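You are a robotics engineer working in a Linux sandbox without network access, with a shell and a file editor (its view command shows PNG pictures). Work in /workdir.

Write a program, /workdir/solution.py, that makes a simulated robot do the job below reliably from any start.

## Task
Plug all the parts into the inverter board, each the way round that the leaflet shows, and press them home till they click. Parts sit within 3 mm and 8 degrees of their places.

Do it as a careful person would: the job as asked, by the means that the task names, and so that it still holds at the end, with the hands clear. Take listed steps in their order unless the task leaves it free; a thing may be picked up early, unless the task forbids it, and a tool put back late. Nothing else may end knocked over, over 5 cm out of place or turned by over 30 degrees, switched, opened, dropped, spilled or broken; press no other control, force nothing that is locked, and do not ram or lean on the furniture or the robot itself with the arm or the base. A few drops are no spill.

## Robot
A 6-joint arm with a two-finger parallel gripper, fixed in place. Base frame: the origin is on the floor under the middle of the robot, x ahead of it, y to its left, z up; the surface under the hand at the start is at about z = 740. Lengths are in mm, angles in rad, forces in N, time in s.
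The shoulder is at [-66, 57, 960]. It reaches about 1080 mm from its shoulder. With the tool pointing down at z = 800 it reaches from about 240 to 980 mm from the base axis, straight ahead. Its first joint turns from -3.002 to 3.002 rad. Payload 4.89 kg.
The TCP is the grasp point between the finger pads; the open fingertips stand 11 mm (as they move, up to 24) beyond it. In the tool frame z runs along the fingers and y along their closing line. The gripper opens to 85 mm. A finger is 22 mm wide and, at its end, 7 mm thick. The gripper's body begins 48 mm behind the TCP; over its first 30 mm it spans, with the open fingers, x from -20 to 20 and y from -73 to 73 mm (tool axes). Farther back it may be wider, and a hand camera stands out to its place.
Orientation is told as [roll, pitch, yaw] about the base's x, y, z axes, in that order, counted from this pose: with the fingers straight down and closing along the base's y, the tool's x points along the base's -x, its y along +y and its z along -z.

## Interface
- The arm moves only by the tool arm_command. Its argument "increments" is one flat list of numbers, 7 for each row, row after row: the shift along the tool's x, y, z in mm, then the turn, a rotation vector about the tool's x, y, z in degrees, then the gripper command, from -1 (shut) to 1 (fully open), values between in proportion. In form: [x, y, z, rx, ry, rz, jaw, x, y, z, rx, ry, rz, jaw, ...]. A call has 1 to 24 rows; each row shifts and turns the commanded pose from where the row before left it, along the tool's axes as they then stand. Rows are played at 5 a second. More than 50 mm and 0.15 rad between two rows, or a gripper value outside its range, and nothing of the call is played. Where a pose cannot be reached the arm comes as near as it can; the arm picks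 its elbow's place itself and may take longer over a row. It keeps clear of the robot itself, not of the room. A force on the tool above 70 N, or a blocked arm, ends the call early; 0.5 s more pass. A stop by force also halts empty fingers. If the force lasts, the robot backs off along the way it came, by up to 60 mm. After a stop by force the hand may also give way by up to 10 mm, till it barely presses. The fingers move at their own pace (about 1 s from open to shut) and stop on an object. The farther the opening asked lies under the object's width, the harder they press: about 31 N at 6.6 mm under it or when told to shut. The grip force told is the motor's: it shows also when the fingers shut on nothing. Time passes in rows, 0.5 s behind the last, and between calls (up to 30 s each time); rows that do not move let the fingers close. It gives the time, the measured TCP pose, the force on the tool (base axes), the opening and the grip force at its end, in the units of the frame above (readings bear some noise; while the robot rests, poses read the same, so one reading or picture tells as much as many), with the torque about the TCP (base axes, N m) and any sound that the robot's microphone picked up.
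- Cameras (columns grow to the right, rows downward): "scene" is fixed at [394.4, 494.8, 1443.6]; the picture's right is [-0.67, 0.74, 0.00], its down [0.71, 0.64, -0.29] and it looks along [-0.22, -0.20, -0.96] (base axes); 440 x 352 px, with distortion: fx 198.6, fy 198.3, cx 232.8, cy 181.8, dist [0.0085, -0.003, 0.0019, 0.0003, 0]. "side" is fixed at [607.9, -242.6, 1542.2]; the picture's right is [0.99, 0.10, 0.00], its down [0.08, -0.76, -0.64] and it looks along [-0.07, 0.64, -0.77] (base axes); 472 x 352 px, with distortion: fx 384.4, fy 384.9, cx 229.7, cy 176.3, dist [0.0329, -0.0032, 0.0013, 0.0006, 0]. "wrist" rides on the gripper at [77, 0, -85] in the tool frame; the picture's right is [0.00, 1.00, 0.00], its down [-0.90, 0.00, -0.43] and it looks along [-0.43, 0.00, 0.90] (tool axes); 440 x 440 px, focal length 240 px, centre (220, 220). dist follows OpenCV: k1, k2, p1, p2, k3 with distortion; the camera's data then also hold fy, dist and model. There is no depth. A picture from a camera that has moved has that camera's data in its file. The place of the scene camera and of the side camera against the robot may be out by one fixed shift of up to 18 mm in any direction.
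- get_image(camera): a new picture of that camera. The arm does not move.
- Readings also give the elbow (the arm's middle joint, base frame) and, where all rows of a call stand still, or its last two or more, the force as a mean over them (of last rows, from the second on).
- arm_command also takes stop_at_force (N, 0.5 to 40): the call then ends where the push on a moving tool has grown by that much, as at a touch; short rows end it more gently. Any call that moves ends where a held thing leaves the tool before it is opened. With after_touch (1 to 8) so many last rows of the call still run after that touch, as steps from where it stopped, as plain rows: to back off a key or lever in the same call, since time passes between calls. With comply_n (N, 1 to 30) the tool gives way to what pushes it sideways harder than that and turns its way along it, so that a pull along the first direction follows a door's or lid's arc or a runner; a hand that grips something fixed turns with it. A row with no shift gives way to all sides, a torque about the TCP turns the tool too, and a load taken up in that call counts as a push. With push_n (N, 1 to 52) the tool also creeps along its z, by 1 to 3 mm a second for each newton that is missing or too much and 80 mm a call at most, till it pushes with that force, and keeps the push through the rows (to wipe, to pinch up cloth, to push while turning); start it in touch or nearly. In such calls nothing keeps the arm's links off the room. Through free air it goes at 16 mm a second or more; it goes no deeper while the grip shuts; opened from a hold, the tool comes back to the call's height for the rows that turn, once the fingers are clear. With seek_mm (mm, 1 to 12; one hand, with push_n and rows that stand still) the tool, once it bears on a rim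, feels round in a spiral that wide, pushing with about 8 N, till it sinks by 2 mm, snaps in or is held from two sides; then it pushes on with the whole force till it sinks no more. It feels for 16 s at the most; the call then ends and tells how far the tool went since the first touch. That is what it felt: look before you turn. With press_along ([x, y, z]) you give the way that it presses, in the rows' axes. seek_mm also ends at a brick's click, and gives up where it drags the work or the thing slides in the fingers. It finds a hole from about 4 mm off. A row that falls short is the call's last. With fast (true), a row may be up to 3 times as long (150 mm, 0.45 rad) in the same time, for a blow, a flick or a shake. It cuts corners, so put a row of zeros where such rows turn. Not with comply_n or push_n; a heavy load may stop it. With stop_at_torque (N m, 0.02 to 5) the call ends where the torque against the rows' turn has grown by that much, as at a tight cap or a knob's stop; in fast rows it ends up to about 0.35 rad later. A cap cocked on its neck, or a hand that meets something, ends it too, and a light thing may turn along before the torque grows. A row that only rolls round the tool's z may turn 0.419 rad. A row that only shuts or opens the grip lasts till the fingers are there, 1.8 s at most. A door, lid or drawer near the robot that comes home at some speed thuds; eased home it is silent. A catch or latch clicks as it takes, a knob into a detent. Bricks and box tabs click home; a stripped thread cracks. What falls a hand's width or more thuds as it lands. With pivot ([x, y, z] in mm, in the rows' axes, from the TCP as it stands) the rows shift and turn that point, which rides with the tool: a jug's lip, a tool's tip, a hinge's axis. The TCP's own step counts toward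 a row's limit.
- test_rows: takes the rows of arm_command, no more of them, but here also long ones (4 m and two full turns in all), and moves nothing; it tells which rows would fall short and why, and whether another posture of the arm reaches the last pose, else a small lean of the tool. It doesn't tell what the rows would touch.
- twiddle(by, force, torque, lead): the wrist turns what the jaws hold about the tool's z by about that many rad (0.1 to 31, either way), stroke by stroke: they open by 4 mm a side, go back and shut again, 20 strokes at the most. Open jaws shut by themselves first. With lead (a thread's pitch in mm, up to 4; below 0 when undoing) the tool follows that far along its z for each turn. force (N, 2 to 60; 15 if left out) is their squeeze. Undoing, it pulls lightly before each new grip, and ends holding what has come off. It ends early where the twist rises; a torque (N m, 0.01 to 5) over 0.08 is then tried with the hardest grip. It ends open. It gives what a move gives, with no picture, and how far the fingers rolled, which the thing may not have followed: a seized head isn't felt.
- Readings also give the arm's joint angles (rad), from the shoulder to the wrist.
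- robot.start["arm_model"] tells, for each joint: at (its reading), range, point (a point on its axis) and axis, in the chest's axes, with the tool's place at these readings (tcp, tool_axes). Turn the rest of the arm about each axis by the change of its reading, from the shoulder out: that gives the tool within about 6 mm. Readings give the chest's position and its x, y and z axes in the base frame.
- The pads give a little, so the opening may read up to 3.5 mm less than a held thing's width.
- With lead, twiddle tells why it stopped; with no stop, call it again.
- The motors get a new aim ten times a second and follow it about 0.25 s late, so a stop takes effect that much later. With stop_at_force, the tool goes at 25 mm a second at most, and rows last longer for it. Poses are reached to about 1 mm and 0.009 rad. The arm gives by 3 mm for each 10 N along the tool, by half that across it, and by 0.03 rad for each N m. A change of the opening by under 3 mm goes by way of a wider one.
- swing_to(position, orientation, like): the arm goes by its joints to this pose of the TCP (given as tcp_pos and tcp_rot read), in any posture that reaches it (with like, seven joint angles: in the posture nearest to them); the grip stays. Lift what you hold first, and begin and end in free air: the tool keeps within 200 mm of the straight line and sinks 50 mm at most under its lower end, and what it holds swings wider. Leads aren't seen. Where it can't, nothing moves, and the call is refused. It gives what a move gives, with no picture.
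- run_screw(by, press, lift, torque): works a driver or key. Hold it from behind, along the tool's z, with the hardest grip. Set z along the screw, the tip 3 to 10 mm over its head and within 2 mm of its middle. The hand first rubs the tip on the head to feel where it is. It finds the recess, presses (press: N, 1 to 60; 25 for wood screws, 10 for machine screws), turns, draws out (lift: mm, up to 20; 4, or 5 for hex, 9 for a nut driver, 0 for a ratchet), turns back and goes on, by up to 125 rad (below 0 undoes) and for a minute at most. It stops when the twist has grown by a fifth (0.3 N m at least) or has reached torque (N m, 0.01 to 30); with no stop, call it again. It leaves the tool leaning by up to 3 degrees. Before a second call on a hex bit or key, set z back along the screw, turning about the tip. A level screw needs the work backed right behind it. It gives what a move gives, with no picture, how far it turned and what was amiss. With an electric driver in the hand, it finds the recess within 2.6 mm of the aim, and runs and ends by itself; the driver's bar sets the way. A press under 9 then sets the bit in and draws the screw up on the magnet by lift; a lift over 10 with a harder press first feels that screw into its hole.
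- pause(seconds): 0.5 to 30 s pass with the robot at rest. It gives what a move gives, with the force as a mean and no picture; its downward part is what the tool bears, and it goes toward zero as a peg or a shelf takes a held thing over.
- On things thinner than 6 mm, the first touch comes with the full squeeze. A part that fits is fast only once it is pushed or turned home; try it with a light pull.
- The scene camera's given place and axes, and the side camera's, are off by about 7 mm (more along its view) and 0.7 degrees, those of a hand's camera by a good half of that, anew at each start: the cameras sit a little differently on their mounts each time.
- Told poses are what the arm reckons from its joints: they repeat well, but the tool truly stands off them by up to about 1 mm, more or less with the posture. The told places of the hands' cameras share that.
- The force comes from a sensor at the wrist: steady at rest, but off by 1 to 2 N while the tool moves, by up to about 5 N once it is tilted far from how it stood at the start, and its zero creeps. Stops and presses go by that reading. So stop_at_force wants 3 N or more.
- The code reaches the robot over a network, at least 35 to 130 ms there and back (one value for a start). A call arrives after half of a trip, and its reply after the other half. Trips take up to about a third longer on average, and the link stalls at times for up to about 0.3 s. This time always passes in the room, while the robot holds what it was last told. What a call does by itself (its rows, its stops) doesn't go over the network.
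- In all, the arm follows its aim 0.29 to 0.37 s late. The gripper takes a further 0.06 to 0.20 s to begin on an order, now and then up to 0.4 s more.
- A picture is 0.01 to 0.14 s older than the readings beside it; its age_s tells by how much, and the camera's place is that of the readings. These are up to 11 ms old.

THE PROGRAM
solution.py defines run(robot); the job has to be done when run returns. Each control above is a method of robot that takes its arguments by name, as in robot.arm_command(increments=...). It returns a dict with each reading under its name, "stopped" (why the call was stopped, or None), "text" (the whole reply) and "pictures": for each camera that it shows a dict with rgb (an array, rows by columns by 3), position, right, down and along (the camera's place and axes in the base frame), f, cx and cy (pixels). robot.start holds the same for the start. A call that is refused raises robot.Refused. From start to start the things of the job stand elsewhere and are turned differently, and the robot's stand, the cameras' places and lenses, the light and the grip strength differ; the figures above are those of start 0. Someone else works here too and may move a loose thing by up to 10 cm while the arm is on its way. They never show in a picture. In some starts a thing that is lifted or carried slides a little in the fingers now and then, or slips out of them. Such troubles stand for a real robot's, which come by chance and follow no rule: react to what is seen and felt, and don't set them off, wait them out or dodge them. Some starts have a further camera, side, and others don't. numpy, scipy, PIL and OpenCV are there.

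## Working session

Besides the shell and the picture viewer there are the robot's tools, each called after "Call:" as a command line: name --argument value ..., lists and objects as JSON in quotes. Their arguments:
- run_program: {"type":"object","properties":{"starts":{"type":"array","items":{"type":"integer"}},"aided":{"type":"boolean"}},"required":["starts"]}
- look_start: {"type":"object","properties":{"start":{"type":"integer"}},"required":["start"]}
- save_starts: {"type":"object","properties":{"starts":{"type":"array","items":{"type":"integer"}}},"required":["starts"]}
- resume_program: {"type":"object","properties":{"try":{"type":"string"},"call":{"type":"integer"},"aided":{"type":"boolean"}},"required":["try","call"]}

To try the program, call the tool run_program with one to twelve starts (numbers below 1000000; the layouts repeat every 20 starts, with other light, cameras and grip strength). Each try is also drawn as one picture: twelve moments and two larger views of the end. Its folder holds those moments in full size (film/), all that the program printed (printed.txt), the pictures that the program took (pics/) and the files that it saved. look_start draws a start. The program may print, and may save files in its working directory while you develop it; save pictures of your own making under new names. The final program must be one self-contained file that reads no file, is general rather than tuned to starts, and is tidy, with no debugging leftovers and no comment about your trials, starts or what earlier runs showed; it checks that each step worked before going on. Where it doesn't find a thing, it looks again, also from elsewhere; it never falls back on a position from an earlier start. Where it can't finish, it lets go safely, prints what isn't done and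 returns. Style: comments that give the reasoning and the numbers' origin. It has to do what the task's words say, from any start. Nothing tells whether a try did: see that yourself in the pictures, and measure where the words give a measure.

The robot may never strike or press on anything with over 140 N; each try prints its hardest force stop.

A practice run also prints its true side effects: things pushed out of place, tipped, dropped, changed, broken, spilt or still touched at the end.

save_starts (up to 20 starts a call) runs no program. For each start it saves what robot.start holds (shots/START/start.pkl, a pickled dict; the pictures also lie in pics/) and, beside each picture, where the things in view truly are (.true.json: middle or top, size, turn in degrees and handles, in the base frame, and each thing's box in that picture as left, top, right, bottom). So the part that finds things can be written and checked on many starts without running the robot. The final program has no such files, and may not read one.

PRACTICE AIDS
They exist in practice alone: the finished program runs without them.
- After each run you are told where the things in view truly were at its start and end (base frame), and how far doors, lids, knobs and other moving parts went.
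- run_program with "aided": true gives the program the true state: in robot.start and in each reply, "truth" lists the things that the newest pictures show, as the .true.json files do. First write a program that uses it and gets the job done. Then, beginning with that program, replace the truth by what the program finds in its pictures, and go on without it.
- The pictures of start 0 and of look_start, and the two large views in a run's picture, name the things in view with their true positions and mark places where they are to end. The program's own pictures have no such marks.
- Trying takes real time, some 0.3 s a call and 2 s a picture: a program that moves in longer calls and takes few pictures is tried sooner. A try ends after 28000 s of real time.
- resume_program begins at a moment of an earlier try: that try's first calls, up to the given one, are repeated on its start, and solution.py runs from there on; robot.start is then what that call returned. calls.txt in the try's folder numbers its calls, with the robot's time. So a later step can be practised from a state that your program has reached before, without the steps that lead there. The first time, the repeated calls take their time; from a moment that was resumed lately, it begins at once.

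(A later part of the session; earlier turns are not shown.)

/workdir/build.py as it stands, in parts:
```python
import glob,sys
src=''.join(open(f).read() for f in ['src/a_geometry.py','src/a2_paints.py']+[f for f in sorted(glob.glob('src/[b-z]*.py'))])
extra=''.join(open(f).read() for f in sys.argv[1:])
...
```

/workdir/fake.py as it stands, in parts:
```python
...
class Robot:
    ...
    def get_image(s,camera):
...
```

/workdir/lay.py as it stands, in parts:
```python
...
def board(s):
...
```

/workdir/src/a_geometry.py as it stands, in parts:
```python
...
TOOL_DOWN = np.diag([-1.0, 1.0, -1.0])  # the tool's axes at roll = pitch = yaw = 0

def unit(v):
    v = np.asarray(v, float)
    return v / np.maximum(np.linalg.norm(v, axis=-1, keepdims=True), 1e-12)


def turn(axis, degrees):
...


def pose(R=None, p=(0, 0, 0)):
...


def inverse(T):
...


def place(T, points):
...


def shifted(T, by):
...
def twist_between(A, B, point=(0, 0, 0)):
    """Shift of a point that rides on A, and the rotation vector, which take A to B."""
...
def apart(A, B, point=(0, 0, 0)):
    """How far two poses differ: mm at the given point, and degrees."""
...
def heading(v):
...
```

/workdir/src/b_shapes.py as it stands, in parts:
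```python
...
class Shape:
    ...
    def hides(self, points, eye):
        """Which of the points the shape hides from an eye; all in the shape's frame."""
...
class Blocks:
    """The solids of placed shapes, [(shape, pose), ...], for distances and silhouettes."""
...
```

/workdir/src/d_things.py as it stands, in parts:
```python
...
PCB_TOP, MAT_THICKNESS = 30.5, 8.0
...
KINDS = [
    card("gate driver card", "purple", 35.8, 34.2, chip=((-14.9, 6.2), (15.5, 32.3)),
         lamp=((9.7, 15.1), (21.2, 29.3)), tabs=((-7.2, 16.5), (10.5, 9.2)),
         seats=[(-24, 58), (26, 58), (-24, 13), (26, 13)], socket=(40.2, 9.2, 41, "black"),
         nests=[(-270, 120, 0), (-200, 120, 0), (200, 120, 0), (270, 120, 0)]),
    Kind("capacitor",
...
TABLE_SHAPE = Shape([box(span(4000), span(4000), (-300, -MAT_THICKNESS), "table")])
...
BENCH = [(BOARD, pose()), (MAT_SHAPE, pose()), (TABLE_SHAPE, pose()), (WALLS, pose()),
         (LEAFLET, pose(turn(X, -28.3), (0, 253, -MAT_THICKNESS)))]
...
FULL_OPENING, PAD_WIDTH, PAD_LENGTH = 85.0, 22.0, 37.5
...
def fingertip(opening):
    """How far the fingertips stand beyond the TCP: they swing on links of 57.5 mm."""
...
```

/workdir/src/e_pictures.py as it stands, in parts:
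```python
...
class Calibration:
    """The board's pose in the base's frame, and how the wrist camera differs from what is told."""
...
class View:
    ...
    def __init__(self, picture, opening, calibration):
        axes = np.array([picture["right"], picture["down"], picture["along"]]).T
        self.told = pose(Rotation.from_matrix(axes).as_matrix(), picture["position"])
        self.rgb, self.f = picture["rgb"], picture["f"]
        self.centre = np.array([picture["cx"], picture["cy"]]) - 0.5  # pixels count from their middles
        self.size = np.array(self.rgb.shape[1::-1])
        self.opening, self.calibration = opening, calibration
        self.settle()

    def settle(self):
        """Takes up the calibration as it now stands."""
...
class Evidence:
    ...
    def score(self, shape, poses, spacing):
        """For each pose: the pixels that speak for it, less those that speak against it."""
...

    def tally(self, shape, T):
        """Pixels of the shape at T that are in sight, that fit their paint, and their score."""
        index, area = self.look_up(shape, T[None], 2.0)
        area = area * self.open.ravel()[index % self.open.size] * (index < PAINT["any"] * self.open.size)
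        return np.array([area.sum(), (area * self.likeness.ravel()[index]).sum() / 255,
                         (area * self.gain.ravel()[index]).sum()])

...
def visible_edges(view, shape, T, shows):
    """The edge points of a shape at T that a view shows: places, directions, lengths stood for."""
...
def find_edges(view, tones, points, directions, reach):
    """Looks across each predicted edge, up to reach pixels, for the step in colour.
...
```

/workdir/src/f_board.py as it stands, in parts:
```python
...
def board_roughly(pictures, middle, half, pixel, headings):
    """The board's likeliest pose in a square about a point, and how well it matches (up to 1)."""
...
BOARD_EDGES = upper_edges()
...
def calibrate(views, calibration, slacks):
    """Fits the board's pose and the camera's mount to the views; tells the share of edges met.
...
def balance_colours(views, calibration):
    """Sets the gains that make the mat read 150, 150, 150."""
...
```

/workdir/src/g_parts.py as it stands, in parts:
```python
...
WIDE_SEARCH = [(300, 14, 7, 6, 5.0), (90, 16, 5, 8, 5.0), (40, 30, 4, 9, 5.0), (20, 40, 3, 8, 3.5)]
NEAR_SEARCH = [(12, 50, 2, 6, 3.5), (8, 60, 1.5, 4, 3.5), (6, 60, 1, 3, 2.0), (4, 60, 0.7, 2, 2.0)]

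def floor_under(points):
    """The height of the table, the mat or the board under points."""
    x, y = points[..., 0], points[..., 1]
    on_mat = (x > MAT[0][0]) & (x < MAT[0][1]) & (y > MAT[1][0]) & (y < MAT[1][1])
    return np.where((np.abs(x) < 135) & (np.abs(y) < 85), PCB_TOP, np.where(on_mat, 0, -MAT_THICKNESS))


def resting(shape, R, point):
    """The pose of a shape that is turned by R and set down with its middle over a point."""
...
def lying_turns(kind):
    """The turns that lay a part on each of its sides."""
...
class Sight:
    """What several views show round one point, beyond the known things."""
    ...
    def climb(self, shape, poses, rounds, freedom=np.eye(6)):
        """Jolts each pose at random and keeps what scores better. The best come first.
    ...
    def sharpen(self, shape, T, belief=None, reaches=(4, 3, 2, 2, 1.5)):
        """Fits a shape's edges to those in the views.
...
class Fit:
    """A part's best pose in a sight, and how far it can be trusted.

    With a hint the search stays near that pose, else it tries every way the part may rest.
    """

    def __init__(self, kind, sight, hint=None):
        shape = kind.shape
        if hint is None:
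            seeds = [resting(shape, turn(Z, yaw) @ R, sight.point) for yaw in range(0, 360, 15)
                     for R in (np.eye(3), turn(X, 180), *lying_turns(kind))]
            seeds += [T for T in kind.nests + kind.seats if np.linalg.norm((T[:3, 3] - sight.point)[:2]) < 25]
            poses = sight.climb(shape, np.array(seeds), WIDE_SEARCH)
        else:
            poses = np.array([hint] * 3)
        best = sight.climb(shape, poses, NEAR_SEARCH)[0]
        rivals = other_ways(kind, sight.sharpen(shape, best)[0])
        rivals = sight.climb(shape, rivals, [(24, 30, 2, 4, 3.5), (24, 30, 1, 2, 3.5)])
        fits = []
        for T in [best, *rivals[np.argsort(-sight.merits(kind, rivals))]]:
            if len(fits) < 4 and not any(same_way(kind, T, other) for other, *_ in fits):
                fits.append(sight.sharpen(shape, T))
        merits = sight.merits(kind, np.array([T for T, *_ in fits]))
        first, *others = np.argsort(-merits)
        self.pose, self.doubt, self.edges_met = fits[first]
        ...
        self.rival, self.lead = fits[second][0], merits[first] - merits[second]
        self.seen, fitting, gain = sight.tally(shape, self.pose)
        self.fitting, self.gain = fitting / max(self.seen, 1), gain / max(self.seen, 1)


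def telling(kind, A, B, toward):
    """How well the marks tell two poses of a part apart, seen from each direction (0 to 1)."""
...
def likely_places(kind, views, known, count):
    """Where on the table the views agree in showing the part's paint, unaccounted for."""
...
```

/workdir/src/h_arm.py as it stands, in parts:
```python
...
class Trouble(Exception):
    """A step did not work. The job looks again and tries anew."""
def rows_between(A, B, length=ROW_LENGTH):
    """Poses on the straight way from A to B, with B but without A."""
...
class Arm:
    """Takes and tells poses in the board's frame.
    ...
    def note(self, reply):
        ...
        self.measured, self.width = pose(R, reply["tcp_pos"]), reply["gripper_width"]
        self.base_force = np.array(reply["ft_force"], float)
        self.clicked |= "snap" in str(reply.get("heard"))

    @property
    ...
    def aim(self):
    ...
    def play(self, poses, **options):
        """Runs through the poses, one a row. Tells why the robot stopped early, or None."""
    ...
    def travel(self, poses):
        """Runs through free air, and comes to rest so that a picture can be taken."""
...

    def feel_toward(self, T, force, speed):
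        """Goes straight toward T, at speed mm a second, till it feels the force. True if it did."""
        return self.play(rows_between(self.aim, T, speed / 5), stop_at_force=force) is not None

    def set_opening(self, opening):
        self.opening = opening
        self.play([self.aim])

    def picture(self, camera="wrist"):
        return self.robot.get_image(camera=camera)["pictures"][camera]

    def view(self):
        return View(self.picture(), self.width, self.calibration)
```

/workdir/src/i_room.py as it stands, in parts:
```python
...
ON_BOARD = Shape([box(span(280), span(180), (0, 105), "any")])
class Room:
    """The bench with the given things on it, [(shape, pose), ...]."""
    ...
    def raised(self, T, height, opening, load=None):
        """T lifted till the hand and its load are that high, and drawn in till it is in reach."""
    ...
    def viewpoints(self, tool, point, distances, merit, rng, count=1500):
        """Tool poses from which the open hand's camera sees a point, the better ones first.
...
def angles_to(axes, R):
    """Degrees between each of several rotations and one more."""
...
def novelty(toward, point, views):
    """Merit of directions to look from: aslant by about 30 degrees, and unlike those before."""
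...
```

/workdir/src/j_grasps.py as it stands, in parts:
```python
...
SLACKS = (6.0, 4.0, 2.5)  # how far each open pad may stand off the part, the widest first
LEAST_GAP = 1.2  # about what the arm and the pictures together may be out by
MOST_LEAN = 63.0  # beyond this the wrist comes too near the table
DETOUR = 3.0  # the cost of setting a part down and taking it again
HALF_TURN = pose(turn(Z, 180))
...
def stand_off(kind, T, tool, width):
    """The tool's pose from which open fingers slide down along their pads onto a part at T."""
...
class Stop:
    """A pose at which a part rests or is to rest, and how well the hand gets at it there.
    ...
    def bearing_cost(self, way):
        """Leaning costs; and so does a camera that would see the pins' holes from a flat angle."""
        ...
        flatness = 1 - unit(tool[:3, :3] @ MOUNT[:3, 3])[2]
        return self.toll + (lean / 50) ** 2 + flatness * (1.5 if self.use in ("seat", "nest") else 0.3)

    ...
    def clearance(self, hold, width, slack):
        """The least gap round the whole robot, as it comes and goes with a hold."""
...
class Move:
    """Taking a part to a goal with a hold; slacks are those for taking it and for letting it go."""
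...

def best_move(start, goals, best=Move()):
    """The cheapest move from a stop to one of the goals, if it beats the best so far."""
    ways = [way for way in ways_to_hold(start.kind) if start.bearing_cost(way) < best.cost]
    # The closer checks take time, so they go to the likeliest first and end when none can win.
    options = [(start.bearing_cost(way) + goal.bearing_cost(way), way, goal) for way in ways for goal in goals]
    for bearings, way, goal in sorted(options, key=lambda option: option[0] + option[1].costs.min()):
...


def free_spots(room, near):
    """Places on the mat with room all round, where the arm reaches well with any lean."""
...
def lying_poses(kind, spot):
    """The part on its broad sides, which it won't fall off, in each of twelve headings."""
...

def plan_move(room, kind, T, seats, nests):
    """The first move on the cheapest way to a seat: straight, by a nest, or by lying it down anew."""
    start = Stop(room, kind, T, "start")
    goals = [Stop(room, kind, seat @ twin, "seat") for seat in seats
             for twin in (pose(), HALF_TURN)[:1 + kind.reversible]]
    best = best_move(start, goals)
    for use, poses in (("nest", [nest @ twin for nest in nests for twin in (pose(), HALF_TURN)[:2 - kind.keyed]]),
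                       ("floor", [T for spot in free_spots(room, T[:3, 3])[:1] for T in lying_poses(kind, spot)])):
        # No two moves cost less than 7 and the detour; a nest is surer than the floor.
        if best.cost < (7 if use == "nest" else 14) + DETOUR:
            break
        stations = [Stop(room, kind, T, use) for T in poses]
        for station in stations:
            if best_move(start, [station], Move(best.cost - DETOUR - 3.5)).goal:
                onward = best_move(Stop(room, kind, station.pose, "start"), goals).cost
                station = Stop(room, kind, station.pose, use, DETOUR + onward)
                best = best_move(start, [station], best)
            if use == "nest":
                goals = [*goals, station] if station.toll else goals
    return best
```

```bash
cd /workdir; python3 - <<'E'
def sub(f,a,b,n=1):
    s=open(f).read(); assert s.count(a)>=1,(f,a); open(f,'w').write(s.replace(a,b) if n==0 else s.replace(a,b,n))
f='src/g_parts.py'
sub(f,'''    With a hint the search stays near that pose, else it tries every way the part may rest.
    """

    def __init__(self, kind, sight, hint=None):
        shape = kind.shape
        if hint is None:
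            seeds = [resting(shape, turn(Z, yaw) @ R, sight.point) for yaw in range(0, 360, 15)
                     for R in (np.eye(3), turn(X, 180), *lying_turns(kind))]
            seeds += [T for T in kind.nests + kind.seats if np.linalg.norm((T[:3, 3] - sight.point)[:2]) < 25]
            poses = sight.climb(shape, np.array(seeds), WIDE_SEARCH)
        else:
            poses = np.array([hint] * 3)
        best = sight.climb(shape, poses, NEAR_SEARCH)[0]
''','''    The search starts from the hints, and from every way in which the part may rest there.
    """

    def __init__(self, kind, sight, hints=()):
        shape = kind.shape
        seeds = [*hints, *[T for T in kind.nests + kind.seats
                           if np.linalg.norm((T[:3, 3] - sight.point)[:2]) < 25]] * 3
        seeds += [resting(shape, turn(Z, yaw) @ R, sight.point) for yaw in range(0, 360, 15)
                  for R in (np.eye(3), turn(X, 180), *lying_turns(kind))]
        best = sight.climb(shape, np.array(seeds), WIDE_SEARCH + NEAR_SEARCH)[0]
''')
sub(f,'''        self.seen, fitting, gain = sight.tally(shape, self.pose)
        self.fitting, self.gain = fitting / max(self.seen, 1), gain / max(self.seen, 1)
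''','''        self.seen, self.fitting, self.gain = sight.support(shape, self.pose)
        # True parts come to 1.1 to 2.4 in this sum; shadows, nests and print stay under 1.1.
        self.strength = (self.fitting + self.gain + self.edges_met) * (self.seen > 100 and self.gain > 0.1)
''')
sub(f,'''    def tally(self, shape, T):
        return sum((e.tally(shape, T) for e in self.evidence), np.zeros(3))
''','''    def support(self, shape, T):
        """The pixels of a shape at T that are in sight, the share that fit, and their mean score."""
        seen, fitting, gain = sum((e.tally(shape, T) for e in self.evidence), np.zeros(3))
        return seen, fitting / max(seen, 1), gain / max(seen, 1)

    def denies(self, shape, T):
        """Whether the views show clearly that a shape is not at T."""
        seen, fitting, gain = self.support(shape, T)
        return seen > 150 and fitting + gain < 0.3
''')
s=open(f).read().rstrip('\n')+'''


def held_pose(kind, view, known, expected, rng):
    """The pose of a part in the hand, from one view. None if the view shows no such part.

    The pads fix all but a slide and a turn in their own plane, and a round part's roll. One view
    tells distance poorly, so the expected pose stands unless a slide fits clearly better.
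    """
    shape, axes = kind.shape, view.tool[:3, :3]
    sight = Sight([view], known, place(expected, shape.middle), rng, held=True)
    moves = np.array([np.r_[axes[:, 0], 0, 0, 0], np.r_[axes[:, 2], 0, 0, 0], np.r_[0, 0, 0, axes[:, 1]],
                      np.r_[0, 0, 0, expected[:3, 2] * kind.round]])

    def fitted(T, mm, degrees):
        leeway = moves * np.array([mm, mm, np.radians(degrees), np.radians(6)])[:, None]
        spread = leeway.T @ leeway + np.diag(np.repeat([0.6, np.radians(0.7)], 3) ** 2)
        T, _, edges_met = sight.sharpen(shape, T, (T, np.linalg.inv(spread)))
        return T, edges_met, sight.score(shape, T[None])[0]

    kept = fitted(expected, 1.0, 2.5)
    slid = fitted(sight.climb(shape, np.array([expected] * 12), SLIDE_SEARCH, moves.T @ moves)[0], 2.5, 6)
    better = (slid[1] - kept[1]) + (slid[2] - kept[2]) / max(abs(kept[2]), 300)
    T = (slid if better > 0.15 else kept)[0]
    log('    held', twist_between(expected, kept[0], shape.middle) @ np.kron(np.diag([1, 57.3]), axes), 'slid', twist_between(expected, slid[0], shape.middle) @ np.kron(np.diag([1, 57.3]), axes), np.array([*kept[1:], *slid[1:], better]), np.array(sight.support(shape, T)))
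    return None if sight.denies(shape, T) else T


def board_shift(view, things, point):
    """How far the board round a point shows in a view from where it is reckoned to be.

    The arm's told poses are out by a millimetre or so that changes with its posture.
    """
    def shows(points):
        seen = view.shows(points)
        for shape, T in things:
            seen &= ~shape.hides(place(inverse(T), points), place(inverse(T), view.eye))
        return seen

    points, directions, lengths = visible_edges(view, BOARD_EDGES, pose(), shows)
    nearness = lengths / 8 * np.exp(-(np.linalg.norm(points - point, axis=1) / 90) ** 2)
    shift = np.zeros(3)
    for reach in (4, 3, 2, 2) if len(points) else ():
        rate, off, clear = find_edges(view, view.plain_tones, points + shift, directions, reach)
        weights = nearness * clear / (1 + (off / (0.4 * reach)) ** 2) ** 2 / 0.7 ** 2
        shift += np.linalg.solve(rate.T @ (rate * weights[:, None]) + np.eye(3), rate.T @ (weights * off) - shift)
    return shift
'''
s=s.replace("\n\n\ndef floor_under","\nSLIDE_SEARCH = [(12, 60, 5, 12, 3.5), (6, 60, 2.5, 6, 2.0), (3, 60, 1, 3, 2.0)]\n\n\ndef floor_under")
open(f,'w').write(s)
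sub('src/a_geometry.py','def unit(v):','''def log(*args):
    print(*args)


def unit(v):''')
f='src/h_arm.py'
sub(f,'''    def feel_toward(self, T, force, speed):
        """Goes straight toward T, at speed mm a second, till it feels the force. True if it did."""
        return self.play(rows_between(self.aim, T, speed / 5), stop_at_force=force) is not None
''','''    def feel_toward(self, T, force, speed):
        """Goes straight toward T, at speed mm a second, till it feels the force. True if it did."""
        poses = rows_between(self.aim, T, speed / 5)
        stopped = self.play([*poses, T], stop_at_force=force)
        if stopped and "as much as was asked" not in stopped:
            raise Trouble(f"the arm stopped ({stopped})")
        return stopped is not None

    def aim_for(self, T, tool):
        """The aim that takes the tool, now seen at tool, to T in spite of the joints' friction."""
        return shifted(T, np.clip(self.aim[:3, 3] - tool[:3, 3], -1.5, 1.5))
''')
sub(f,'''        return self.robot.get_image(camera=camera)["pictures"][camera]
''','''        reply = self.robot.get_image(camera=camera)
        self.clicked |= "snap" in str(reply.get("heard"))
        return reply["pictures"][camera]
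''')
f='src/j_grasps.py'
s=open(f).read(); i=s.index('def plan_move')
s=s[:i]+'''def plan_move(room, kind, T, seats, nests):
    """The first move on the cheapest way to a seat: straight, by a nest, or by laying it down anew."""
    start = Stop(room, kind, T, "start")
    goals = [Stop(room, kind, seat, "seat") for seat in seats]
    best = best_move(start, goals)
    floor = [T for spot in free_spots(room, T[:3, 3])[:1] for T in lying_poses(kind, spot)]
    # What a way by a nest, or by the floor, costs at the least; under that it is not looked for.
    for use, poses, least in (("nest", nests, 11 + DETOUR), ("floor", floor, 12 + DETOUR)):
        stations = []
        for T in poses:
            station = Stop(room, kind, T, use)
            if best.cost > least + 1:
                first = best_move(start, [station], Move(best.cost - DETOUR - 4))
                if first.goal or use == "nest":
                    station.toll = DETOUR + best_move(Stop(room, kind, T, "start"), goals).cost
                    stations.append(station)
                    first.cost += station.toll
                    best = min(best, first, key=lambda move: move.cost)
        goals = goals + stations
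    return best
'''
s=s.replace("return self.toll + (lean / 50) ** 2","return (lean / 50) ** 2").replace("options = [(start.bearing_cost(way) + goal.bearing_cost(way), way, goal) for way in ways for goal in goals]","options = [(start.bearing_cost(way) + goal.bearing_cost(way) + goal.toll, way, goal)\n               for way in ways for goal in goals]")
s=s.replace("def best_move(start, goals, best=Move()):\n    \"\"\"The cheapest move from a stop to one of the goals, if it beats the best so far.\"\"\"\n","def best_move(start, goals, limit=np.inf):\n    \"\"\"The cheapest move from a stop to one of the goals; it has no goal if none is under the limit.\"\"\"\n    best = Move(limit)\n").replace("Move(best.cost - DETOUR - 4))","best.cost - DETOUR - 4)")
s=s.replace("""                    first.cost += station.toll
                    best = min(best, first, key=lambda move: move.cost)
""","""                    first.cost += station.toll
                    if first.goal and first.cost < best.cost:
                        best = first
""")
open(f,'w').write(s)
E
cat > src/k_job.py <<'E'

# ======================================================================================
# The job
# ======================================================================================

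SQUEEZE = 8.0  # asking for this much under a part's width gives the full grip
TOUCH = 5.0  # N; well over the sensor's error in motion
PUSH, HARD_PUSH = 19.0, 30.0  # N; the parts click at 10 to 14 N, more when they go in askew
HOVER = 45.0  # pins this far over a socket or a nest are over all that stands round it
# Coloured parts first: once they are accounted for, they can't be taken for the dark ones.
SEARCH_ORDER = sorted(KINDS, key=lambda kind: (kind.paint == "black", kind.paint == "navy"))
LOOKOUTS = np.array([(x, y, 10.0) for x in (-380, 0, 380) for y in (-170, 110)])


class Part:
    def __init__(self, kind, T):
        self.kind, self.pose, self.home = kind, T, False

    @property
    def middle(self):
        return place(self.pose, self.kind.shape.middle)


def both_ways(poses, allowed):
    return [T @ twin for T in poses for twin in (pose(), HALF_TURN)[:1 + allowed]]


class Job:
    def __init__(self, robot):
        self.robot, self.calibration = robot, Calibration()
        self.arm, self.rng = Arm(robot, self.calibration), np.random.default_rng(0)
        self.parts = []
        self.held, self.grip = None, None  # the part in the hand, and its pose in the tool's frame
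        self.last_seen = []  # where parts were that have gone
        self.refuted = []  # parts that close views did not bear out

    # ---- What is where ----

    def placed(self, *without):
        return [(part.kind.shape, part.pose) for part in self.parts if part not in (*without, self.held)]

    def known(self, *without):
        return Blocks(BENCH + self.placed(*without))

    def room(self, *without):
        return Room(self.calibration, self.placed(*without))

    def loose(self, kind=None):
        return [part for part in self.parts if not part.home and kind in (None, part.kind)]

    def missing(self, kind):
        return len(kind.seats) - sum(part.kind is kind for part in self.parts)

    def any_missing(self):
        return any(map(self.missing, KINDS))

    def forget(self, part):
        self.parts.remove(part)
        self.last_seen.append(part.middle)

    def vacant(self, part, poses):
        """Those poses into which a part can be lowered without meeting another."""
        others = Blocks([(TABLE_SHAPE, pose()), *self.placed(part)])
        skin = part.kind.shape.skin(3.5)[0][:, :3]
        return [T for T in poses
                if min(others.gaps(place(T, skin) + height * Z, 0, 3).min() for height in (8, 25, HOVER)) > 2]

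    def seats_for(self, part):
        return both_ways(self.vacant(part, part.kind.seats), part.kind.reversible)

    def nests_for(self, part):
        return both_ways(self.vacant(part, part.kind.nests), not part.kind.keyed)

    # ---- Getting about, and looking ----

    def load(self):
        return place(self.grip, self.held.kind.shape.corners) if self.held else None

    def opening(self):
        return self.arm.width if self.held else self.arm.opening

    def go(self, goal):
        route = self.room().route(self.arm.aim, goal, self.opening(), self.load())
        if route is None:
            raise Trouble("there is no clear way")
        self.arm.travel(route)

    def look(self, point, distances, merit, *at):
        """Goes to a good viewpoint for a point, or for the part there, and takes a view."""
        unknown = [(ON_BOARD, pose())] * self.any_missing()
        room = Room(self.calibration, self.placed() + unknown)
        for T in itertools.islice(self.room(*at).viewpoints(self.arm.tool, point, distances, merit, self.rng), 40):
            route = room.route(self.arm.aim, T, FULL_OPENING)
            if route:
                self.arm.travel(route)
                return self.arm.view()
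        raise Trouble("there is nowhere to look from")

    def look_round(self, point, distances, count):
        views = []
        for _ in range(count):
            views.append(self.look(point, distances, lambda _, toward: novelty(toward, point, views) + 3 * toward[:, 2]))
        return views

    def find_board(self):
        """Finds the board from afar, then from above, and calibrates on it. Gives the views taken."""
        calibration, middle = self.calibration, np.array([0, 0, 45.0])
        pictures = list(self.robot.start["pictures"].values())
        calibration.board, match = board_roughly(pictures, (200, 0), 1300, 10, range(0, 360, 5))
        views = [self.look(middle + 40 * Y, (400, 440), lambda axes, toward: 8 * toward[:, 2] + np.abs(axes[:, 0, 1]))]
        headings = heading(calibration.board[:3, 0]) + np.arange(-7, 8)
        calibration.board, match2 = board_roughly([views[0].picture], calibration.board[:2, 3], 560, 4, headings)
        views[0].settle()
        met = calibrate(views, calibration, [20, 6, 3, 0])

        def unlike(axes, toward):
            """Turned far from the views before, and tilted by about 30 degrees."""
            turned = np.min([angles_to(axes, view.tool[:3, :3]) for view in views], axis=0)
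            return turned / 70 - 1.5 * np.abs(axes[:, 2, 2] + 0.85) + toward[:, 2]

        for _ in range(5):
            views.append(self.look(middle, (210, 270), unlike))
        met2 = calibrate(views, calibration, [10, 5, 2, 0, 0, 0])
        log('board', np.array([match, match2, met, met2]), calibration.board[:3, 3], twist_between(pose(), calibration.mount_error) * np.repeat([1, 57.3], 3))
        return views

    def take_stock(self, views):
        """Drops the loose parts that the views show to have gone, and adds those that are missing."""
        def sight(point, known):
            nearest = sorted((view for view in views if view.shows(point[None])[0]),
                             key=lambda view: np.linalg.norm(view.eye - point))
            return Sight(nearest[:4], known, point, self.rng)

        for part in self.loose():
            if sight(part.middle, self.known(part)).denies(part.kind.shape, part.pose):
                log('  gone', part.kind.name, part.middle)
                self.forget(part)
        for kind in SEARCH_ORDER:
            if not self.missing(kind):
                continue
            known = self.known()
            points = [*likely_places(kind, views, known, self.missing(kind) + 3)]
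            if "card" in kind.name:
                points = [place(nest, kind.shape.middle) for nest in kind.nests] + points
            fits = [Fit(kind, sight(point, known)) for point in points]
            for fit in sorted(fits, key=lambda fit: -fit.strength):
                part = Part(kind, fit.pose)
                if (self.missing(kind) and fit.strength > 1.0 and
                        not any(np.linalg.norm(part.middle - other.middle) < 18 for other in self.parts) and
                        not any(other.kind is kind and np.linalg.norm(part.middle - other.middle) < 18 and fit.strength < 1.5
                                for other in self.refuted)):
                    self.parts.append(part)
                    log('  found', kind.name, part.middle, part.pose[2, :3], np.array([fit.strength, fit.fitting, fit.gain, fit.edges_met]))

    def search(self):
        """Looks for the missing parts: first where they were, then all over the table."""
        here = self.arm.tool[:3, 3]
        points = [*self.last_seen[::-1], *sorted(LOOKOUTS, key=lambda point: np.linalg.norm(point - here))]
        self.last_seen = []
        for point in points:
            if self.any_missing():
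                self.take_stock(self.look_round(point, (250, 330), 3))

    def inspect(self, part):
        """Takes close views of a part till its pose, and which way round it is, are sure."""
        kind, views, fit = part.kind, [], None

        def merit(_, toward):
            return novelty(toward, part.middle, views) + (2 * telling(kind, fit.pose, fit.rival, toward) if fit else 0)

        for _ in range(9):
            views.append(self.look(part.middle, (160, 200), merit, part))
            known = self.known(part)
            if len(views) > 1 and Sight(views[-1:], known, part.middle, self.rng).denies(kind.shape, part.pose):
                log('  denied')
                views = views[-1:]  # it has been moved since the views before
            fit = Fit(kind, Sight(views, known, part.middle, self.rng), [part.pose])
            log('  fit', len(views), place(fit.pose, kind.shape.middle), fit.pose[2, :3], 'dbt,lead,str', np.array([fit.doubt, fit.lead, fit.strength]))
            if fit.strength > 1.0:
                part.pose = fit.pose
                if len(views) >= 3 and fit.doubt < 0.35 and fit.lead > 80:
                    break
            elif len(views) > 1 or fit.seen > 500:
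                self.forget(part)
                self.refuted.append(part)
                raise Trouble(f"the {kind.name} is not where it was")
        self.check_neighbours(part, views)

    def check_neighbours(self, part, views):
        for other in self.loose():
            if other is not part and np.linalg.norm(other.middle - part.middle) < 130:
                sight = Sight(views, self.known(other), other.middle, self.rng)
                fit = Fit(other.kind, sight, [other.pose])
                if fit.strength > 1.2 and fit.doubt < 0.6:
                    other.pose = fit.pose
                elif sight.denies(other.kind.shape, other.pose):
                    self.forget(other)
                    raise Trouble(f"the {other.kind.name} beside it is not where it was")

    # ---- Handling ----

    def pick_up(self, part, move):
        arm, kind = self.arm, part.kind
        opening = move.width + 2 * move.slacks[0]
        arm.set_opening(opening)
        self.go(stand_off(kind, part.pose, part.pose @ move.hold, move.width))
        # A last look shows that it is still there, and where as this posture of the arm sees it.
        view = arm.view()
        sight = Sight([view], self.known(part), part.middle, self.rng)
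        belief = part.pose, np.diag(np.repeat([0.8, np.radians(1)], 3) ** -2)
        T, _, edges_met = sight.sharpen(kind.shape, part.pose, belief)
        _, fitting, gain = sight.support(kind.shape, T)
        log('  last look', twist_between(part.pose, T, kind.shape.middle) * np.repeat([1, 57.3], 3), np.array([edges_met, fitting, gain]))
        if fitting + gain + edges_met < 0.8:
            raise Trouble(f"the {kind.name} has moved")
        tool = T @ move.hold
        arm.move(arm.aim_for(stand_off(kind, T, tool, move.width), view.tool))
        touched = arm.feel_toward(arm.aim_for(tool, arm.tool), TOUCH, 25)
        log('  at part', touched, twist_between(tool, arm.tool)[:3])
        if apart(arm.tool, tool)[0] > 3.5:
            raise Trouble("the fingers met something on the way down")
        grip = inverse(arm.tool) @ T
        arm.set_opening(max(move.width - SQUEEZE, 0))
        log('  width', arm.width, move.width, arm.force)
        if not -4 < arm.width - move.width < 2:
            arm.set_opening(opening)
            raise Trouble(f"the fingers shut at {arm.width:.0f} mm, not on the {kind.name}")
        # The pads have centred and squared the part.
        planned = inverse(move.hold)
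        self.held, self.grip = part, shifted(planned, twist_between(planned, grip, kind.shape.middle)[:3] * (1, 0, 1))
        arm.move(shifted(arm.aim, (kind.pin_length + 10) * Z), 6)

    def check_grip(self):
        """Takes a view, and finds in it how the part sits in the hand."""
        part, view = self.held, self.arm.view()
        T = held_pose(part.kind, view, self.known(), view.tool @ self.grip, self.rng)
        if T is None or self.arm.width < self.arm.opening + 2.5:
            raise Trouble(f"the {part.kind.name} is not in the hand as it was")
        self.grip, part.pose = inverse(view.tool) @ T, T
        return view

    def slack_at(self, goal):
        """The best slack for letting go at a goal with the present grip, and the gap that it leaves."""
        gaps = [min(slack, goal.clearance(inverse(self.grip), self.arm.width, slack)) for slack in SLACKS]
        return SLACKS[np.argmax(gaps)], max(gaps)

    def line_up(self, goal):
        """Brings the pins to just over their holes. Gives the part's pose when it is fully in."""
        arm, part, target = self.arm, self.held, goal.pose
        over = (part.kind.pin_length + 3) * Z
        for _ in range(3):
            if self.slack_at(goal)[1] < 0.3:
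                raise Trouble(f"the {part.kind.name} has slid, and the fingers no longer fit beside it")
            if arm.feel_toward(shifted(target, over) @ inverse(self.grip), TOUCH, 25):
                log('  touched early', (arm.tool @ self.grip)[2, 3] - target[2, 3] - part.kind.pin_length)
                arm.move(shifted(arm.aim, 4 * Z))
            view = self.check_grip()
            shift = board_shift(view, self.placed() + [(part.kind.shape, part.pose)], goal.pose[:3, 3])
            target = shifted(goal.pose, shift)
            off, angle = apart(part.pose, shifted(target, over))
            log('  lined up', 'shift', shift, 'off', twist_between(shifted(target, over), part.pose) * np.repeat([1, 57.3], 3), 'aim-tool', (arm.aim - view.tool)[:3, 3])
            if off < 3 and angle < 4:
                break
        arm.move(arm.aim_for(shifted(target, over) @ inverse(self.grip), view.tool))
        return target

    def push(self, target, force):
        """Pushes the held part down onto a target with a force. Tells how high it still stands."""
        arm = self.arm
        # The arm and the pads give by about 0.4 mm for each newton.
        depth = (arm.tool @ self.grip)[2, 3] - target[2, 3] + 3 + 0.4 * force
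        log('  before push', twist_between(target, arm.tool @ self.grip) * np.repeat([1, 57.3], 3))
        if not arm.feel_toward(shifted(arm.aim, -depth * Z), force, max(8, depth / 4.4)):
            log('  no stop', arm.force)
            arm.play([arm.tool])
        log('  pushed', force, arm.clicked, twist_between(target, arm.tool @ self.grip) * np.repeat([1, 57.3], 3), arm.force)
        return (arm.tool @ self.grip)[2, 3] - target[2, 3]

    def feel_in(self, target, force):
        """Feels round for the holes, and pushes on into them."""
        arm = self.arm
        stopped = arm.play([arm.aim], push_n=force, seek_mm=4, press_along=(-arm.aim[2, :3]).tolist())
        log('  seek', stopped, arm.text[:400], arm.clicked, twist_between(target, arm.tool @ self.grip) * np.repeat([1, 57.3], 3), arm.force)
        arm.play([arm.tool])
        return (arm.tool @ self.grip)[2, 3] - target[2, 3]

    def put_in(self, goal):
        """Puts the held part into a seat or a nest."""
        arm, part = self.arm, self.held
        self.go(shifted(goal.pose, (part.kind.pin_length + HOVER) * Z) @ inverse(self.grip))
        self.check_grip()
        for attempt in range(3):
            target = self.line_up(goal)
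            arm.clicked = False
            force = PUSH if goal.use == "seat" else TOUCH
            height = self.push(target, force)
            if not arm.clicked and height > 2.5 and attempt > 0:
                height = self.feel_in(target, PUSH if goal.use == "seat" else 9)
            if arm.clicked or height < 2.5:
                break
            arm.move(shifted(arm.aim, (part.kind.pin_length + 5 - height) * Z), 4)
            self.check_grip()
        else:
            raise Trouble(f"the {part.kind.name} would not go in")
        part.home = goal.use == "seat" and arm.clicked
        self.let_go(goal)

    def lay_down(self, goal):
        tool = goal.pose @ inverse(self.grip)
        self.go(shifted(tool, 25 * Z))
        self.check_grip()
        tool = goal.pose @ inverse(self.grip)
        self.arm.move(shifted(tool, 10 * Z))
        self.arm.feel_toward(shifted(tool, -5 * Z), TOUCH - 1, 8)
        self.let_go(goal)

    def let_go(self, goal):
        arm, part, width = self.arm, self.held, self.arm.width
        arm.set_opening(width + 2 * self.slack_at(goal)[0])
        self.held, part.pose = None, goal.pose
        arm.move(stand_off(part.kind, part.pose, arm.aim, width), 8)
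        self.withdraw()

    def withdraw(self):
        """Takes the empty hand straight up over everything, and opens it."""
        self.arm.move(self.room().raised(self.arm.aim, 110, self.arm.opening), 25)
        self.arm.set_opening(FULL_OPENING)

    def press_home(self, part, seat):
        """Presses with the shut fingertips on a part that stands in its socket."""
        arm, kind = self.arm, part.kind
        room, top = self.room(part), place(seat, kind.height * Z)
        # The fingers shut along the board, so that both tips bear on a card's upper edge.
        tools = [pose(turn(Z, yaw) @ TOOL_DOWN, top + fingertip(0) * Z) for yaw in (90, -90, 0, 180)]
        tool = max(tools, key=lambda T: min(*room.gaps([T], 0), 5))
        arm.set_opening(0)
        self.go(shifted(tool, (kind.pin_length + 10) * Z))
        arm.clicked = False
        arm.feel_toward(shifted(tool, -(3 + 0.4 * HARD_PUSH) * Z), HARD_PUSH, 8)
        log('  pressed', arm.clicked, twist_between(tool, arm.tool)[:3])
        part.home = arm.clicked or arm.tool[2, 3] - tool[2, 3] < 1.5
        if part.home:
            part.pose = seat
        self.withdraw()

    def set_aside(self):
        """Puts the held part down with the grip that it has: in a nest, lying, or else as it is."""
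        part, room = self.held, self.room()
        spot = free_spots(room, part.middle)[0]
        as_it_is = [resting(part.kind.shape, turn(Z, yaw) @ part.pose[:3, :3], spot) for yaw in range(0, 360, 30)]
        for use, poses in (("nest", self.nests_for(part)), ("floor", lying_poses(part.kind, spot)), ("floor", as_it_is)):
            goals = [Stop(room, part.kind, T, use) for T in poses]
            goals = [goal for goal in goals if self.slack_at(goal)[1] > 0.5]
            if goals:
                goal = max(goals, key=lambda goal: -(goal.pose @ inverse(self.grip))[2, 2])
                try:
                    return self.put_in(goal) if use == "nest" else self.lay_down(goal)
                except Trouble as trouble:
                    if not self.still_held():
                        raise trouble
        raise Trouble(f"there is nowhere to put the {part.kind.name}")

    def still_held(self):
        """Lets the fingers shut as far as they can. If they are empty, the part is lost."""
        if self.held:
            self.arm.play([self.arm.aim] * 3)
            if self.arm.width < self.arm.opening + 2.5:
                self.held.pose = self.arm.tool @ self.grip
                self.held.pose[2, 3] = floor_under(self.held.middle)
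                self.forget(self.held)
                self.held = None
        return self.held is not None

    def recover(self):
        """Ends with the hand empty, open and over everything."""
        for _ in range(3):
            try:
                if self.still_held():
                    self.set_aside()
                return self.withdraw()
            except Trouble as trouble:
                print(f"While clearing up: {trouble}.")

    # ---- The steps ----

    def advance(self, kind):
        """Takes one part of a kind a step toward its seat."""
        if self.any_missing():
            self.search()
        if not self.loose(kind):
            raise Trouble(f"a {kind.name} is missing")
        # One that lies on the board is in the way; one on its side needs the most room to go in.
        part = min(self.loose(kind), key=lambda part: (floor_under(part.middle) < PCB_TOP, part.pose[2, 2] > 0.7,
                                                       np.linalg.norm(part.middle - self.arm.tool[:3, 3])))
        self.inspect(part)
        seats = self.seats_for(part)
        for seat in seats:
            off = twist_between(seat, part.pose)
            if np.linalg.norm(off[:2]) < 2.5 and off[2] < kind.pin_length - 1.5 and apart(seat, part.pose)[1] < 8:
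                return self.press_home(part, seat)
        move = plan_move(self.room(part), kind, part.pose, seats, self.nests_for(part))
        if move.goal is None:
            raise Trouble(f"there is no way to grip the {kind.name}")
        log('  plan', move.goal.use, move.goal.pose[:3, 3], round(move.cost, 1), move.width, move.slacks, 'lean', np.degrees(np.arccos([-(T @ move.hold)[2, 2] - 1e-9 for T in (part.pose, move.goal.pose)])).round())
        self.pick_up(part, move)
        if move.goal.use == "floor":
            self.lay_down(move.goal)
        else:
            self.put_in(move.goal)

    def left(self, kind):
        return len(kind.seats) - sum(part.home for part in self.parts if part.kind is kind)

    def plug_in(self, kind):
        for _ in range(6 + 4 * len(kind.seats)):
            if not self.left(kind):
                return
            try:
                log(kind.name, round(self.arm.time))
                self.advance(kind)
            except Trouble as trouble:
                print(f"{kind.name}: {trouble}; looking again.")
                self.recover()

    def run(self):
        views = self.find_board()
        for point in ((-340, 20, 10), (0, 150, 10), (340, 20, 10)):
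            views += self.look_round(np.array(point, float), (320, 380), 2)
        balance_colours(views, self.calibration)
        self.take_stock(views)
        for kind in KINDS:
            self.plug_in(kind)
        undone = [f"{self.left(kind)} x {kind.name}" for kind in KINDS if self.left(kind)]
        print("Not plugged in: " + ", ".join(undone) if undone else "All parts are plugged in.", round(self.arm.time))


def run(robot):
    np.set_printoptions(suppress=True, precision=1, linewidth=250, formatter={'float': lambda v: '%.2f' % v if abs(v) < 3 else '%.1f' % v if abs(v) < 100 else '%.0f' % v})
    Job(robot).run()
E
python3 - <<'E'
def sub(f,a,b,n=1):
    s=open(f).read(); assert s.count(a)>=1,(f,a); open(f,'w').write(s.replace(a,b) if n==0 else s.replace(a,b,n))
sub('/workdir/src/e_pictures.py','self.rgb, self.f = picture["rgb"], picture["f"]','self.picture, self.rgb, self.f = picture, picture["rgb"], picture["f"]')
sub('/workdir/src/h_arm.py','''        self.base_force = np.array(reply["ft_force"], float)
''','''        self.base_force = np.array(reply["ft_force"], float)
        self.time, self.text = reply["t"], reply["text"]
''')
E
cat > sim.py <<'E'
import sys,time,os; sys.path.insert(0,'/workdir'); os.makedirs('/tmp/w',exist_ok=True); os.chdir('/tmp/w')
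import fake,S,numpy as np
kw=dict(a.split('=') for a in sys.argv[1:] if '=' in a); kw={k:eval(v) for k,v in kw.items()}
for n in [int(a) for a in sys.argv[1:] if '=' not in a]:
    r=fake.Robot(n,**kw); t=time.time(); S.run(r)
    print('RESULT',n,kw,'seated',sum(p.seated for p in r.parts),'/',len(r.parts),'sim %.0f real %.0f calls %d pics %d'%(r.t,time.time()-t,r.calls,r.pics),[e[0] for e in r.events],flush=True)
E
export OMP_NUM_THREADS=1; timeout 560 python3 sim.py 0 > /tmp/s0.txt 2>&1; head -c 7000 /tmp/s0.txt; echo ...; tail -5 /tmp/s0.txt
```

```text
board [0.84 0.79 0.86 0.87] [615 332 747] [0.95 0.14 -1.58 0.08 0.30 0.21]
  found gate driver card [-270 115 22.6] [0.00 0.03 1.00] [2.07 0.93 0.47 0.68]
  found gate driver card [270 115 22.5] [-0.01 0.05 1.00] [2.03 0.95 0.44 0.64]
  found gate driver card [-200 115 22.7] [0.01 0.03 1.00] [2.03 0.91 0.43 0.69]
  found gate driver card [200 115 22.4] [0.00 0.04 1.00] [1.96 0.93 0.42 0.61]
  found current sensor [253 -70.2 6.9] [0.01 -1.00 0.00] [2.51 0.93 0.76 0.83]
  found ring choke [247 194 9.7] [-0.01 -1.00 0.00] [2.58 0.96 0.74 0.88]
  found control card [210 -20.4 25.5] [-0.00 0.05 1.00] [2.44 0.92 0.63 0.90]
  found fuse [-26.1 -115 4.7] [0.01 -1.00 -0.01] [2.60 0.96 0.80 0.84]
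  found fuse [-413 50.0 -3.6] [-0.00 1.00 -0.02] [2.56 0.98 0.81 0.76]
  found green terminal block [88.3 154 14.7] [0.01 -0.00 1.00] [2.52 0.95 0.73 0.84]
  found orange terminal block [-280 -107 14.8] [-0.00 -0.00 1.00] [2.52 0.91 0.74 0.87]
  found capacitor [-440 -68.0 15.2] [-0.00 -0.00 1.00] [2.65 0.98 0.82 0.86]
  found capacitor [-206 -58.1 23.0] [-0.00 -0.00 1.00] [2.44 0.98 0.59 0.86]
  found capacitor [-156 155 23.2] [-0.00 -0.00 1.00] [2.38 0.99 0.54 0.86]
  found relay [203 -68.0 17.1] [0.01 0.01 1.00] [2.24 0.95 0.48 0.81]
gate driver card 45
  fit 1 [269 116 20.1] [0.01 0.09 1.00] dbt,lead,str [1.76 43.8 2.12]
  fit 2 [270 115 22.5] [0.00 0.04 1.00] dbt,lead,str [0.27 651 2.31]
  fit 3 [270 115 22.5] [0.00 0.04 1.00] dbt,lead,str [0.21 1083 2.27]
  plan seat [-24.0 58.0 41.0] 4.2 11.0 [6.0 6.0] lean [15.0 15.0]
  last look [0.03 -0.03 0.16 0.08 -0.08 0.14] [0.92 1.00 0.44]
  at part False [0.35 0.04 0.04]
  width 10.99999982121171 11.0 [0.00 0.00 0.00]
    held [0.13 0.07 -0.55 -0.17 0.10 0.04] slid [0.87 0.10 -1.96 -0.32 -0.37 0.07] [0.82 270 0.85 280 0.06] [1308 0.99 0.21]
    held [-0.01 -0.10 -0.03 0.26 -0.05 0.01] slid [0.30 -0.10 -0.76 0.23 -0.50 -0.01] [0.91 254 0.91 260 0.02] [1296 0.99 0.20]
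  lined up shift [0.02 -0.02 -0.01] off [0.04 -0.12 0.05 -0.26 -0.05 0.06] aim-tool [-0.03 -0.01 -0.03]
  before push [-0.10 -0.07 11.0 -0.00 -0.00 0.00]
  pushed 19.0 True [0.14 0.01 1.05 -0.00 -0.00 0.00] [0.00 0.00 0.00]
gate driver card 77
  fit 1 [-200 115 22.9] [-0.00 0.04 1.00] dbt,lead,str [1.12 417 2.10]
  fit 2 [-200 115 22.6] [-0.00 0.04 1.00] dbt,lead,str [0.23 849 2.35]
  fit 3 [-200 115 22.6] [-0.00 0.04 1.00] dbt,lead,str [0.17 1011 2.44]
  plan seat [26.0 58.0 41.0] 4.2 11.0 [6.0 6.0] lean [15.0 15.0]
  last look [-0.10 -0.02 0.09 -0.14 0.22 -0.06] [0.92 0.98 0.43]
  at part False [-0.10 -0.05 -0.13]
  width 10.999999821192187 11.0 [0.00 0.00 0.00]
    held [-0.02 0.04 -0.48 -0.11 -0.11 0.19] slid [0.14 0.04 -0.76 -0.14 -0.15 0.19] [0.83 256 0.83 259 0.01] [1298 0.99 0.20]
    held [-0.04 -0.06 -0.15 0.12 -0.31 -0.09] slid [0.27 -0.07 -0.96 0.11 -1.01 -0.04] [0.91 252 0.91 254 0.01] [1297 0.98 0.19]
  lined up shift [-0.04 -0.02 -0.01] off [0.15 -0.10 0.10 -0.09 -0.31 0.12] aim-tool [0.03 0.04 0.03]
  before push [-0.17 0.04 11.0 -0.00 -0.00 0.00]
  pushed 19.0 True [-0.04 -0.01 1.44 -0.00 -0.00 0.00] [0.00 0.00 0.00]
gate driver card 107
  fit 1 [199 115 23.6] [-0.00 0.05 1.00] dbt,lead,str [1.53 107 2.44]
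  fit 2 [200 115 22.5] [-0.00 0.05 1.00] dbt,lead,str [0.36 482 2.31]
  fit 3 [200 115 22.5] [0.00 0.05 1.00] dbt,lead,str [0.21 898 2.34]
  plan seat [-24.0 13.0 41.0] 4.2 11.0 [6.0 6.0] lean [15.0 15.0]
  last look [-0.08 -0.05 0.14 -0.27 0.27 -0.31] [0.92 0.98 0.43]
  at part False [0.07 0.29 0.08]
  width 10.999999821186293 11.0 [0.00 0.00 0.00]
    held [0.42 0.02 -0.16 -0.05 -0.01 0.09] slid [0.85 0.04 -0.89 -0.14 -0.07 0.11] [0.83 255 0.83 261 0.03] [1292 0.98 0.20]
    held [0.01 -0.05 -0.07 0.11 0.03 -0.08] slid [0.51 -0.06 -1.01 0.09 -0.33 -0.06] [0.90 255 0.90 261 0.02] [1292 0.99 0.20]
  lined up shift [0.03 0.01 0.03] off [-0.07 -0.04 0.02 -0.08 0.03 0.11] aim-tool [0.02 -0.04 0.01]
  before push [0.03 -0.08 10.9 -0.00 -0.00 0.00]
  pushed 19.0 True [0.09 0.08 1.09 -0.00 -0.00 0.00] [0.00 0.00 0.00]
gate driver card 139
  fit 1 [-270 115 22.6] [0.00 0.04 1.00] dbt,lead,str [1.04 438 2.21]
  fit 2 [-270 115 22.6] [0.00 0.04 1.00] dbt,lead,str [0.25 796 2.37]
  fit 3 [-270 115 22.6] [0.00 0.04 1.00] dbt,lead,str [0.21 1129 2.35]
  plan seat [26.0 13.0 41.0] 4.2 11.0 [6.0 6.0] lean [15.0 15.0]
  last look [-0.18 0.04 0.21 -0.01 0.19 -0.09] [0.92 0.99 0.45]
  at part False [0.09 -0.01 -0.21]
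  width 10.999999821197758 11.0 [0.00 0.00 0.00]
    held [0.09 -0.03 -0.40 0.07 0.27 0.12] slid [0.35 -0.03 -0.96 0.05 0.02 0.15] [0.81 255 0.82 258 0.02] [1297 0.98 0.20]
    held [-0.10 -0.04 0.01 0.15 -0.21 0.05] slid [-0.04 -0.05 -0.16 0.16 -0.39 0.05] [0.91 240 0.91 244 0.01] [1285 0.98 0.19]
  lined up shift [-0.01 0.00 0.06] off [0.13 -0.12 -0.15 -0.16 -0.21 -0.01] aim-tool [0.02 0.04 0.03]
  before push [-0.20 -0.07 11.0 -0.00 -0.00 0.00]
  pushed 19.0 True [-0.03 -0.09 0.61 -0.00 -0.00 0.00] [0.00 0.00 0.00]
capacitor 173
  fit 1 [-156 154 24.2] [-0.00 -0.00 1.00] dbt,lead,str [0.70 146 2.47]
  fit 2 [-156 155 23.3] [-0.00 -0.00 1.00] dbt,lead,str [0.21 943 2.36]
  fit 3 [-156 155 23.2] [-0.00 -0.00 1.00] dbt,lead,str [0.18 864 2.36]
  plan seat [-94.0 -36.0 38.0] 4.3 30.0 [6.0 6.0] lean [15.0 15.0]
  last look [0.10 0.12 0.35 0.12 -0.09 0.05] [0.93 0.98 0.34]
  at part False [0.08 -0.05 -0.02]
  width 29.623165522330886 30.0 [0.00 0.00 0.00]
    held [-0.27 -0.02 -0.19 0.00 0.14 -0.10] slid [-0.78 -0.15 -0.21 0.17 -0.90 0.33] [0.85 1594 0.85 1612 0.01] [4883 0.98 0.33]
    held [0.04 -0.00 -0.07 -0.01 0.01 0.00] slid [-0.17 -0.08 -0.09 0.10 -0.45 0.26] [0.82 1515 0.90 1541 0.10] [4891 0.97 0.31]
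  lined up shift [-0.02 0.02 0.00] off [0.09 0.00 0.10 -0.00 -0.01 -0.00] aim-tool [-0.05 -0.01 -0.03]
  before push [0.10 -0.08 9.0 -0.00 -0.00 -0.00]
  pushed 19.0 True [0.14 0.07 0.65 -0.00 -0.00 -0.00] [0.00 0.00 0.00]
capacitor 207
  fit 1 [-205 -57.9 24.0] [0.00 -0.00 1.00] dbt,lead,str [0.84 24.3 1.97]
  fit 2 [-206 -58.2 23.1] [0.00 0.00 1.00] dbt,lead,str [0.23 1049 2.37]
  fit 3 [-206 -58.2 23.1] [0.00 0.00 1.00] dbt,lead,str [0.16 1608 2.35]
  plan seat [-94.0 58.0 38.0] 4.3 30.0 [6.0 6.0] lean [15.0 15.0]
  last look [-0.16 0.12 0.37 0.16 0.19 -0.01] [0.96 0.98 0.46]
  at part False [-0.03 -0.01 -0.10]
  width 29.685671235640207 30.0 [0.00 0.00 0.00]
    held [0.28 0.00 -0.51 -0.04 0.00 0.10] slid [0.36 0.01 -0.64 -0.06 -0.03 0.19] [0.85 2271 0.85 2273 0.00] [4927 0.98 0.46]
    held [0.12 -0.05 -0.15 0.13 0.01 0.12] slid [0.20 -0.05 -0.30 0.14 -0.05 0.18] [0.79 2236 0.81 2265 0.04] [4945 0.97 0.45]
  lined up shift [0.04 -0.00 0.01] off [0.01 -0.08 0.14 -0.12 -0.11 -0.09] aim-tool [-0.03 -0.04 0.03]
  before push [-0.01 0.06 9.0 -0.00 -0.00 -0.00]
  pushed 19.0 True [0.11 0.06 0.57 -0.00 -0.00 -0.00] [0.00 0.00 0.00]
capacitor 241
  fit 1 [-440 -68.6 15.9] [-0.00 0.00 1.00] dbt,lead,str [0.72 132 2.71]
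  fit 2 [-441 -68.1 15.2] [0.00 0.00 1.00] dbt,lead,str [0.20 1178 2.70]
  fit 3 [-441 -68.1 15.2] [0.00 -0.00 1.00] dbt,lead,str [0.16 1268 2.69...
  lined up shift [-0.01 -0.03 -0.03] off [-0.02 0.10 0.33 -0.30 -0.01 -0.02] aim-tool [0.03 0.07 -0.01]
  before push [0.03 -0.10 11.4 -0.00 -0.00 -0.00]
  pushed 19.0 True [-0.17 0.02 1.20 -0.00 -0.00 -0.00] [0.00 0.00 0.00]
Not plugged in: 1 x ring choke 794
RESULT 0 {} seated 14 / 15 sim 794 real 72 calls 371 pics 148 []
```

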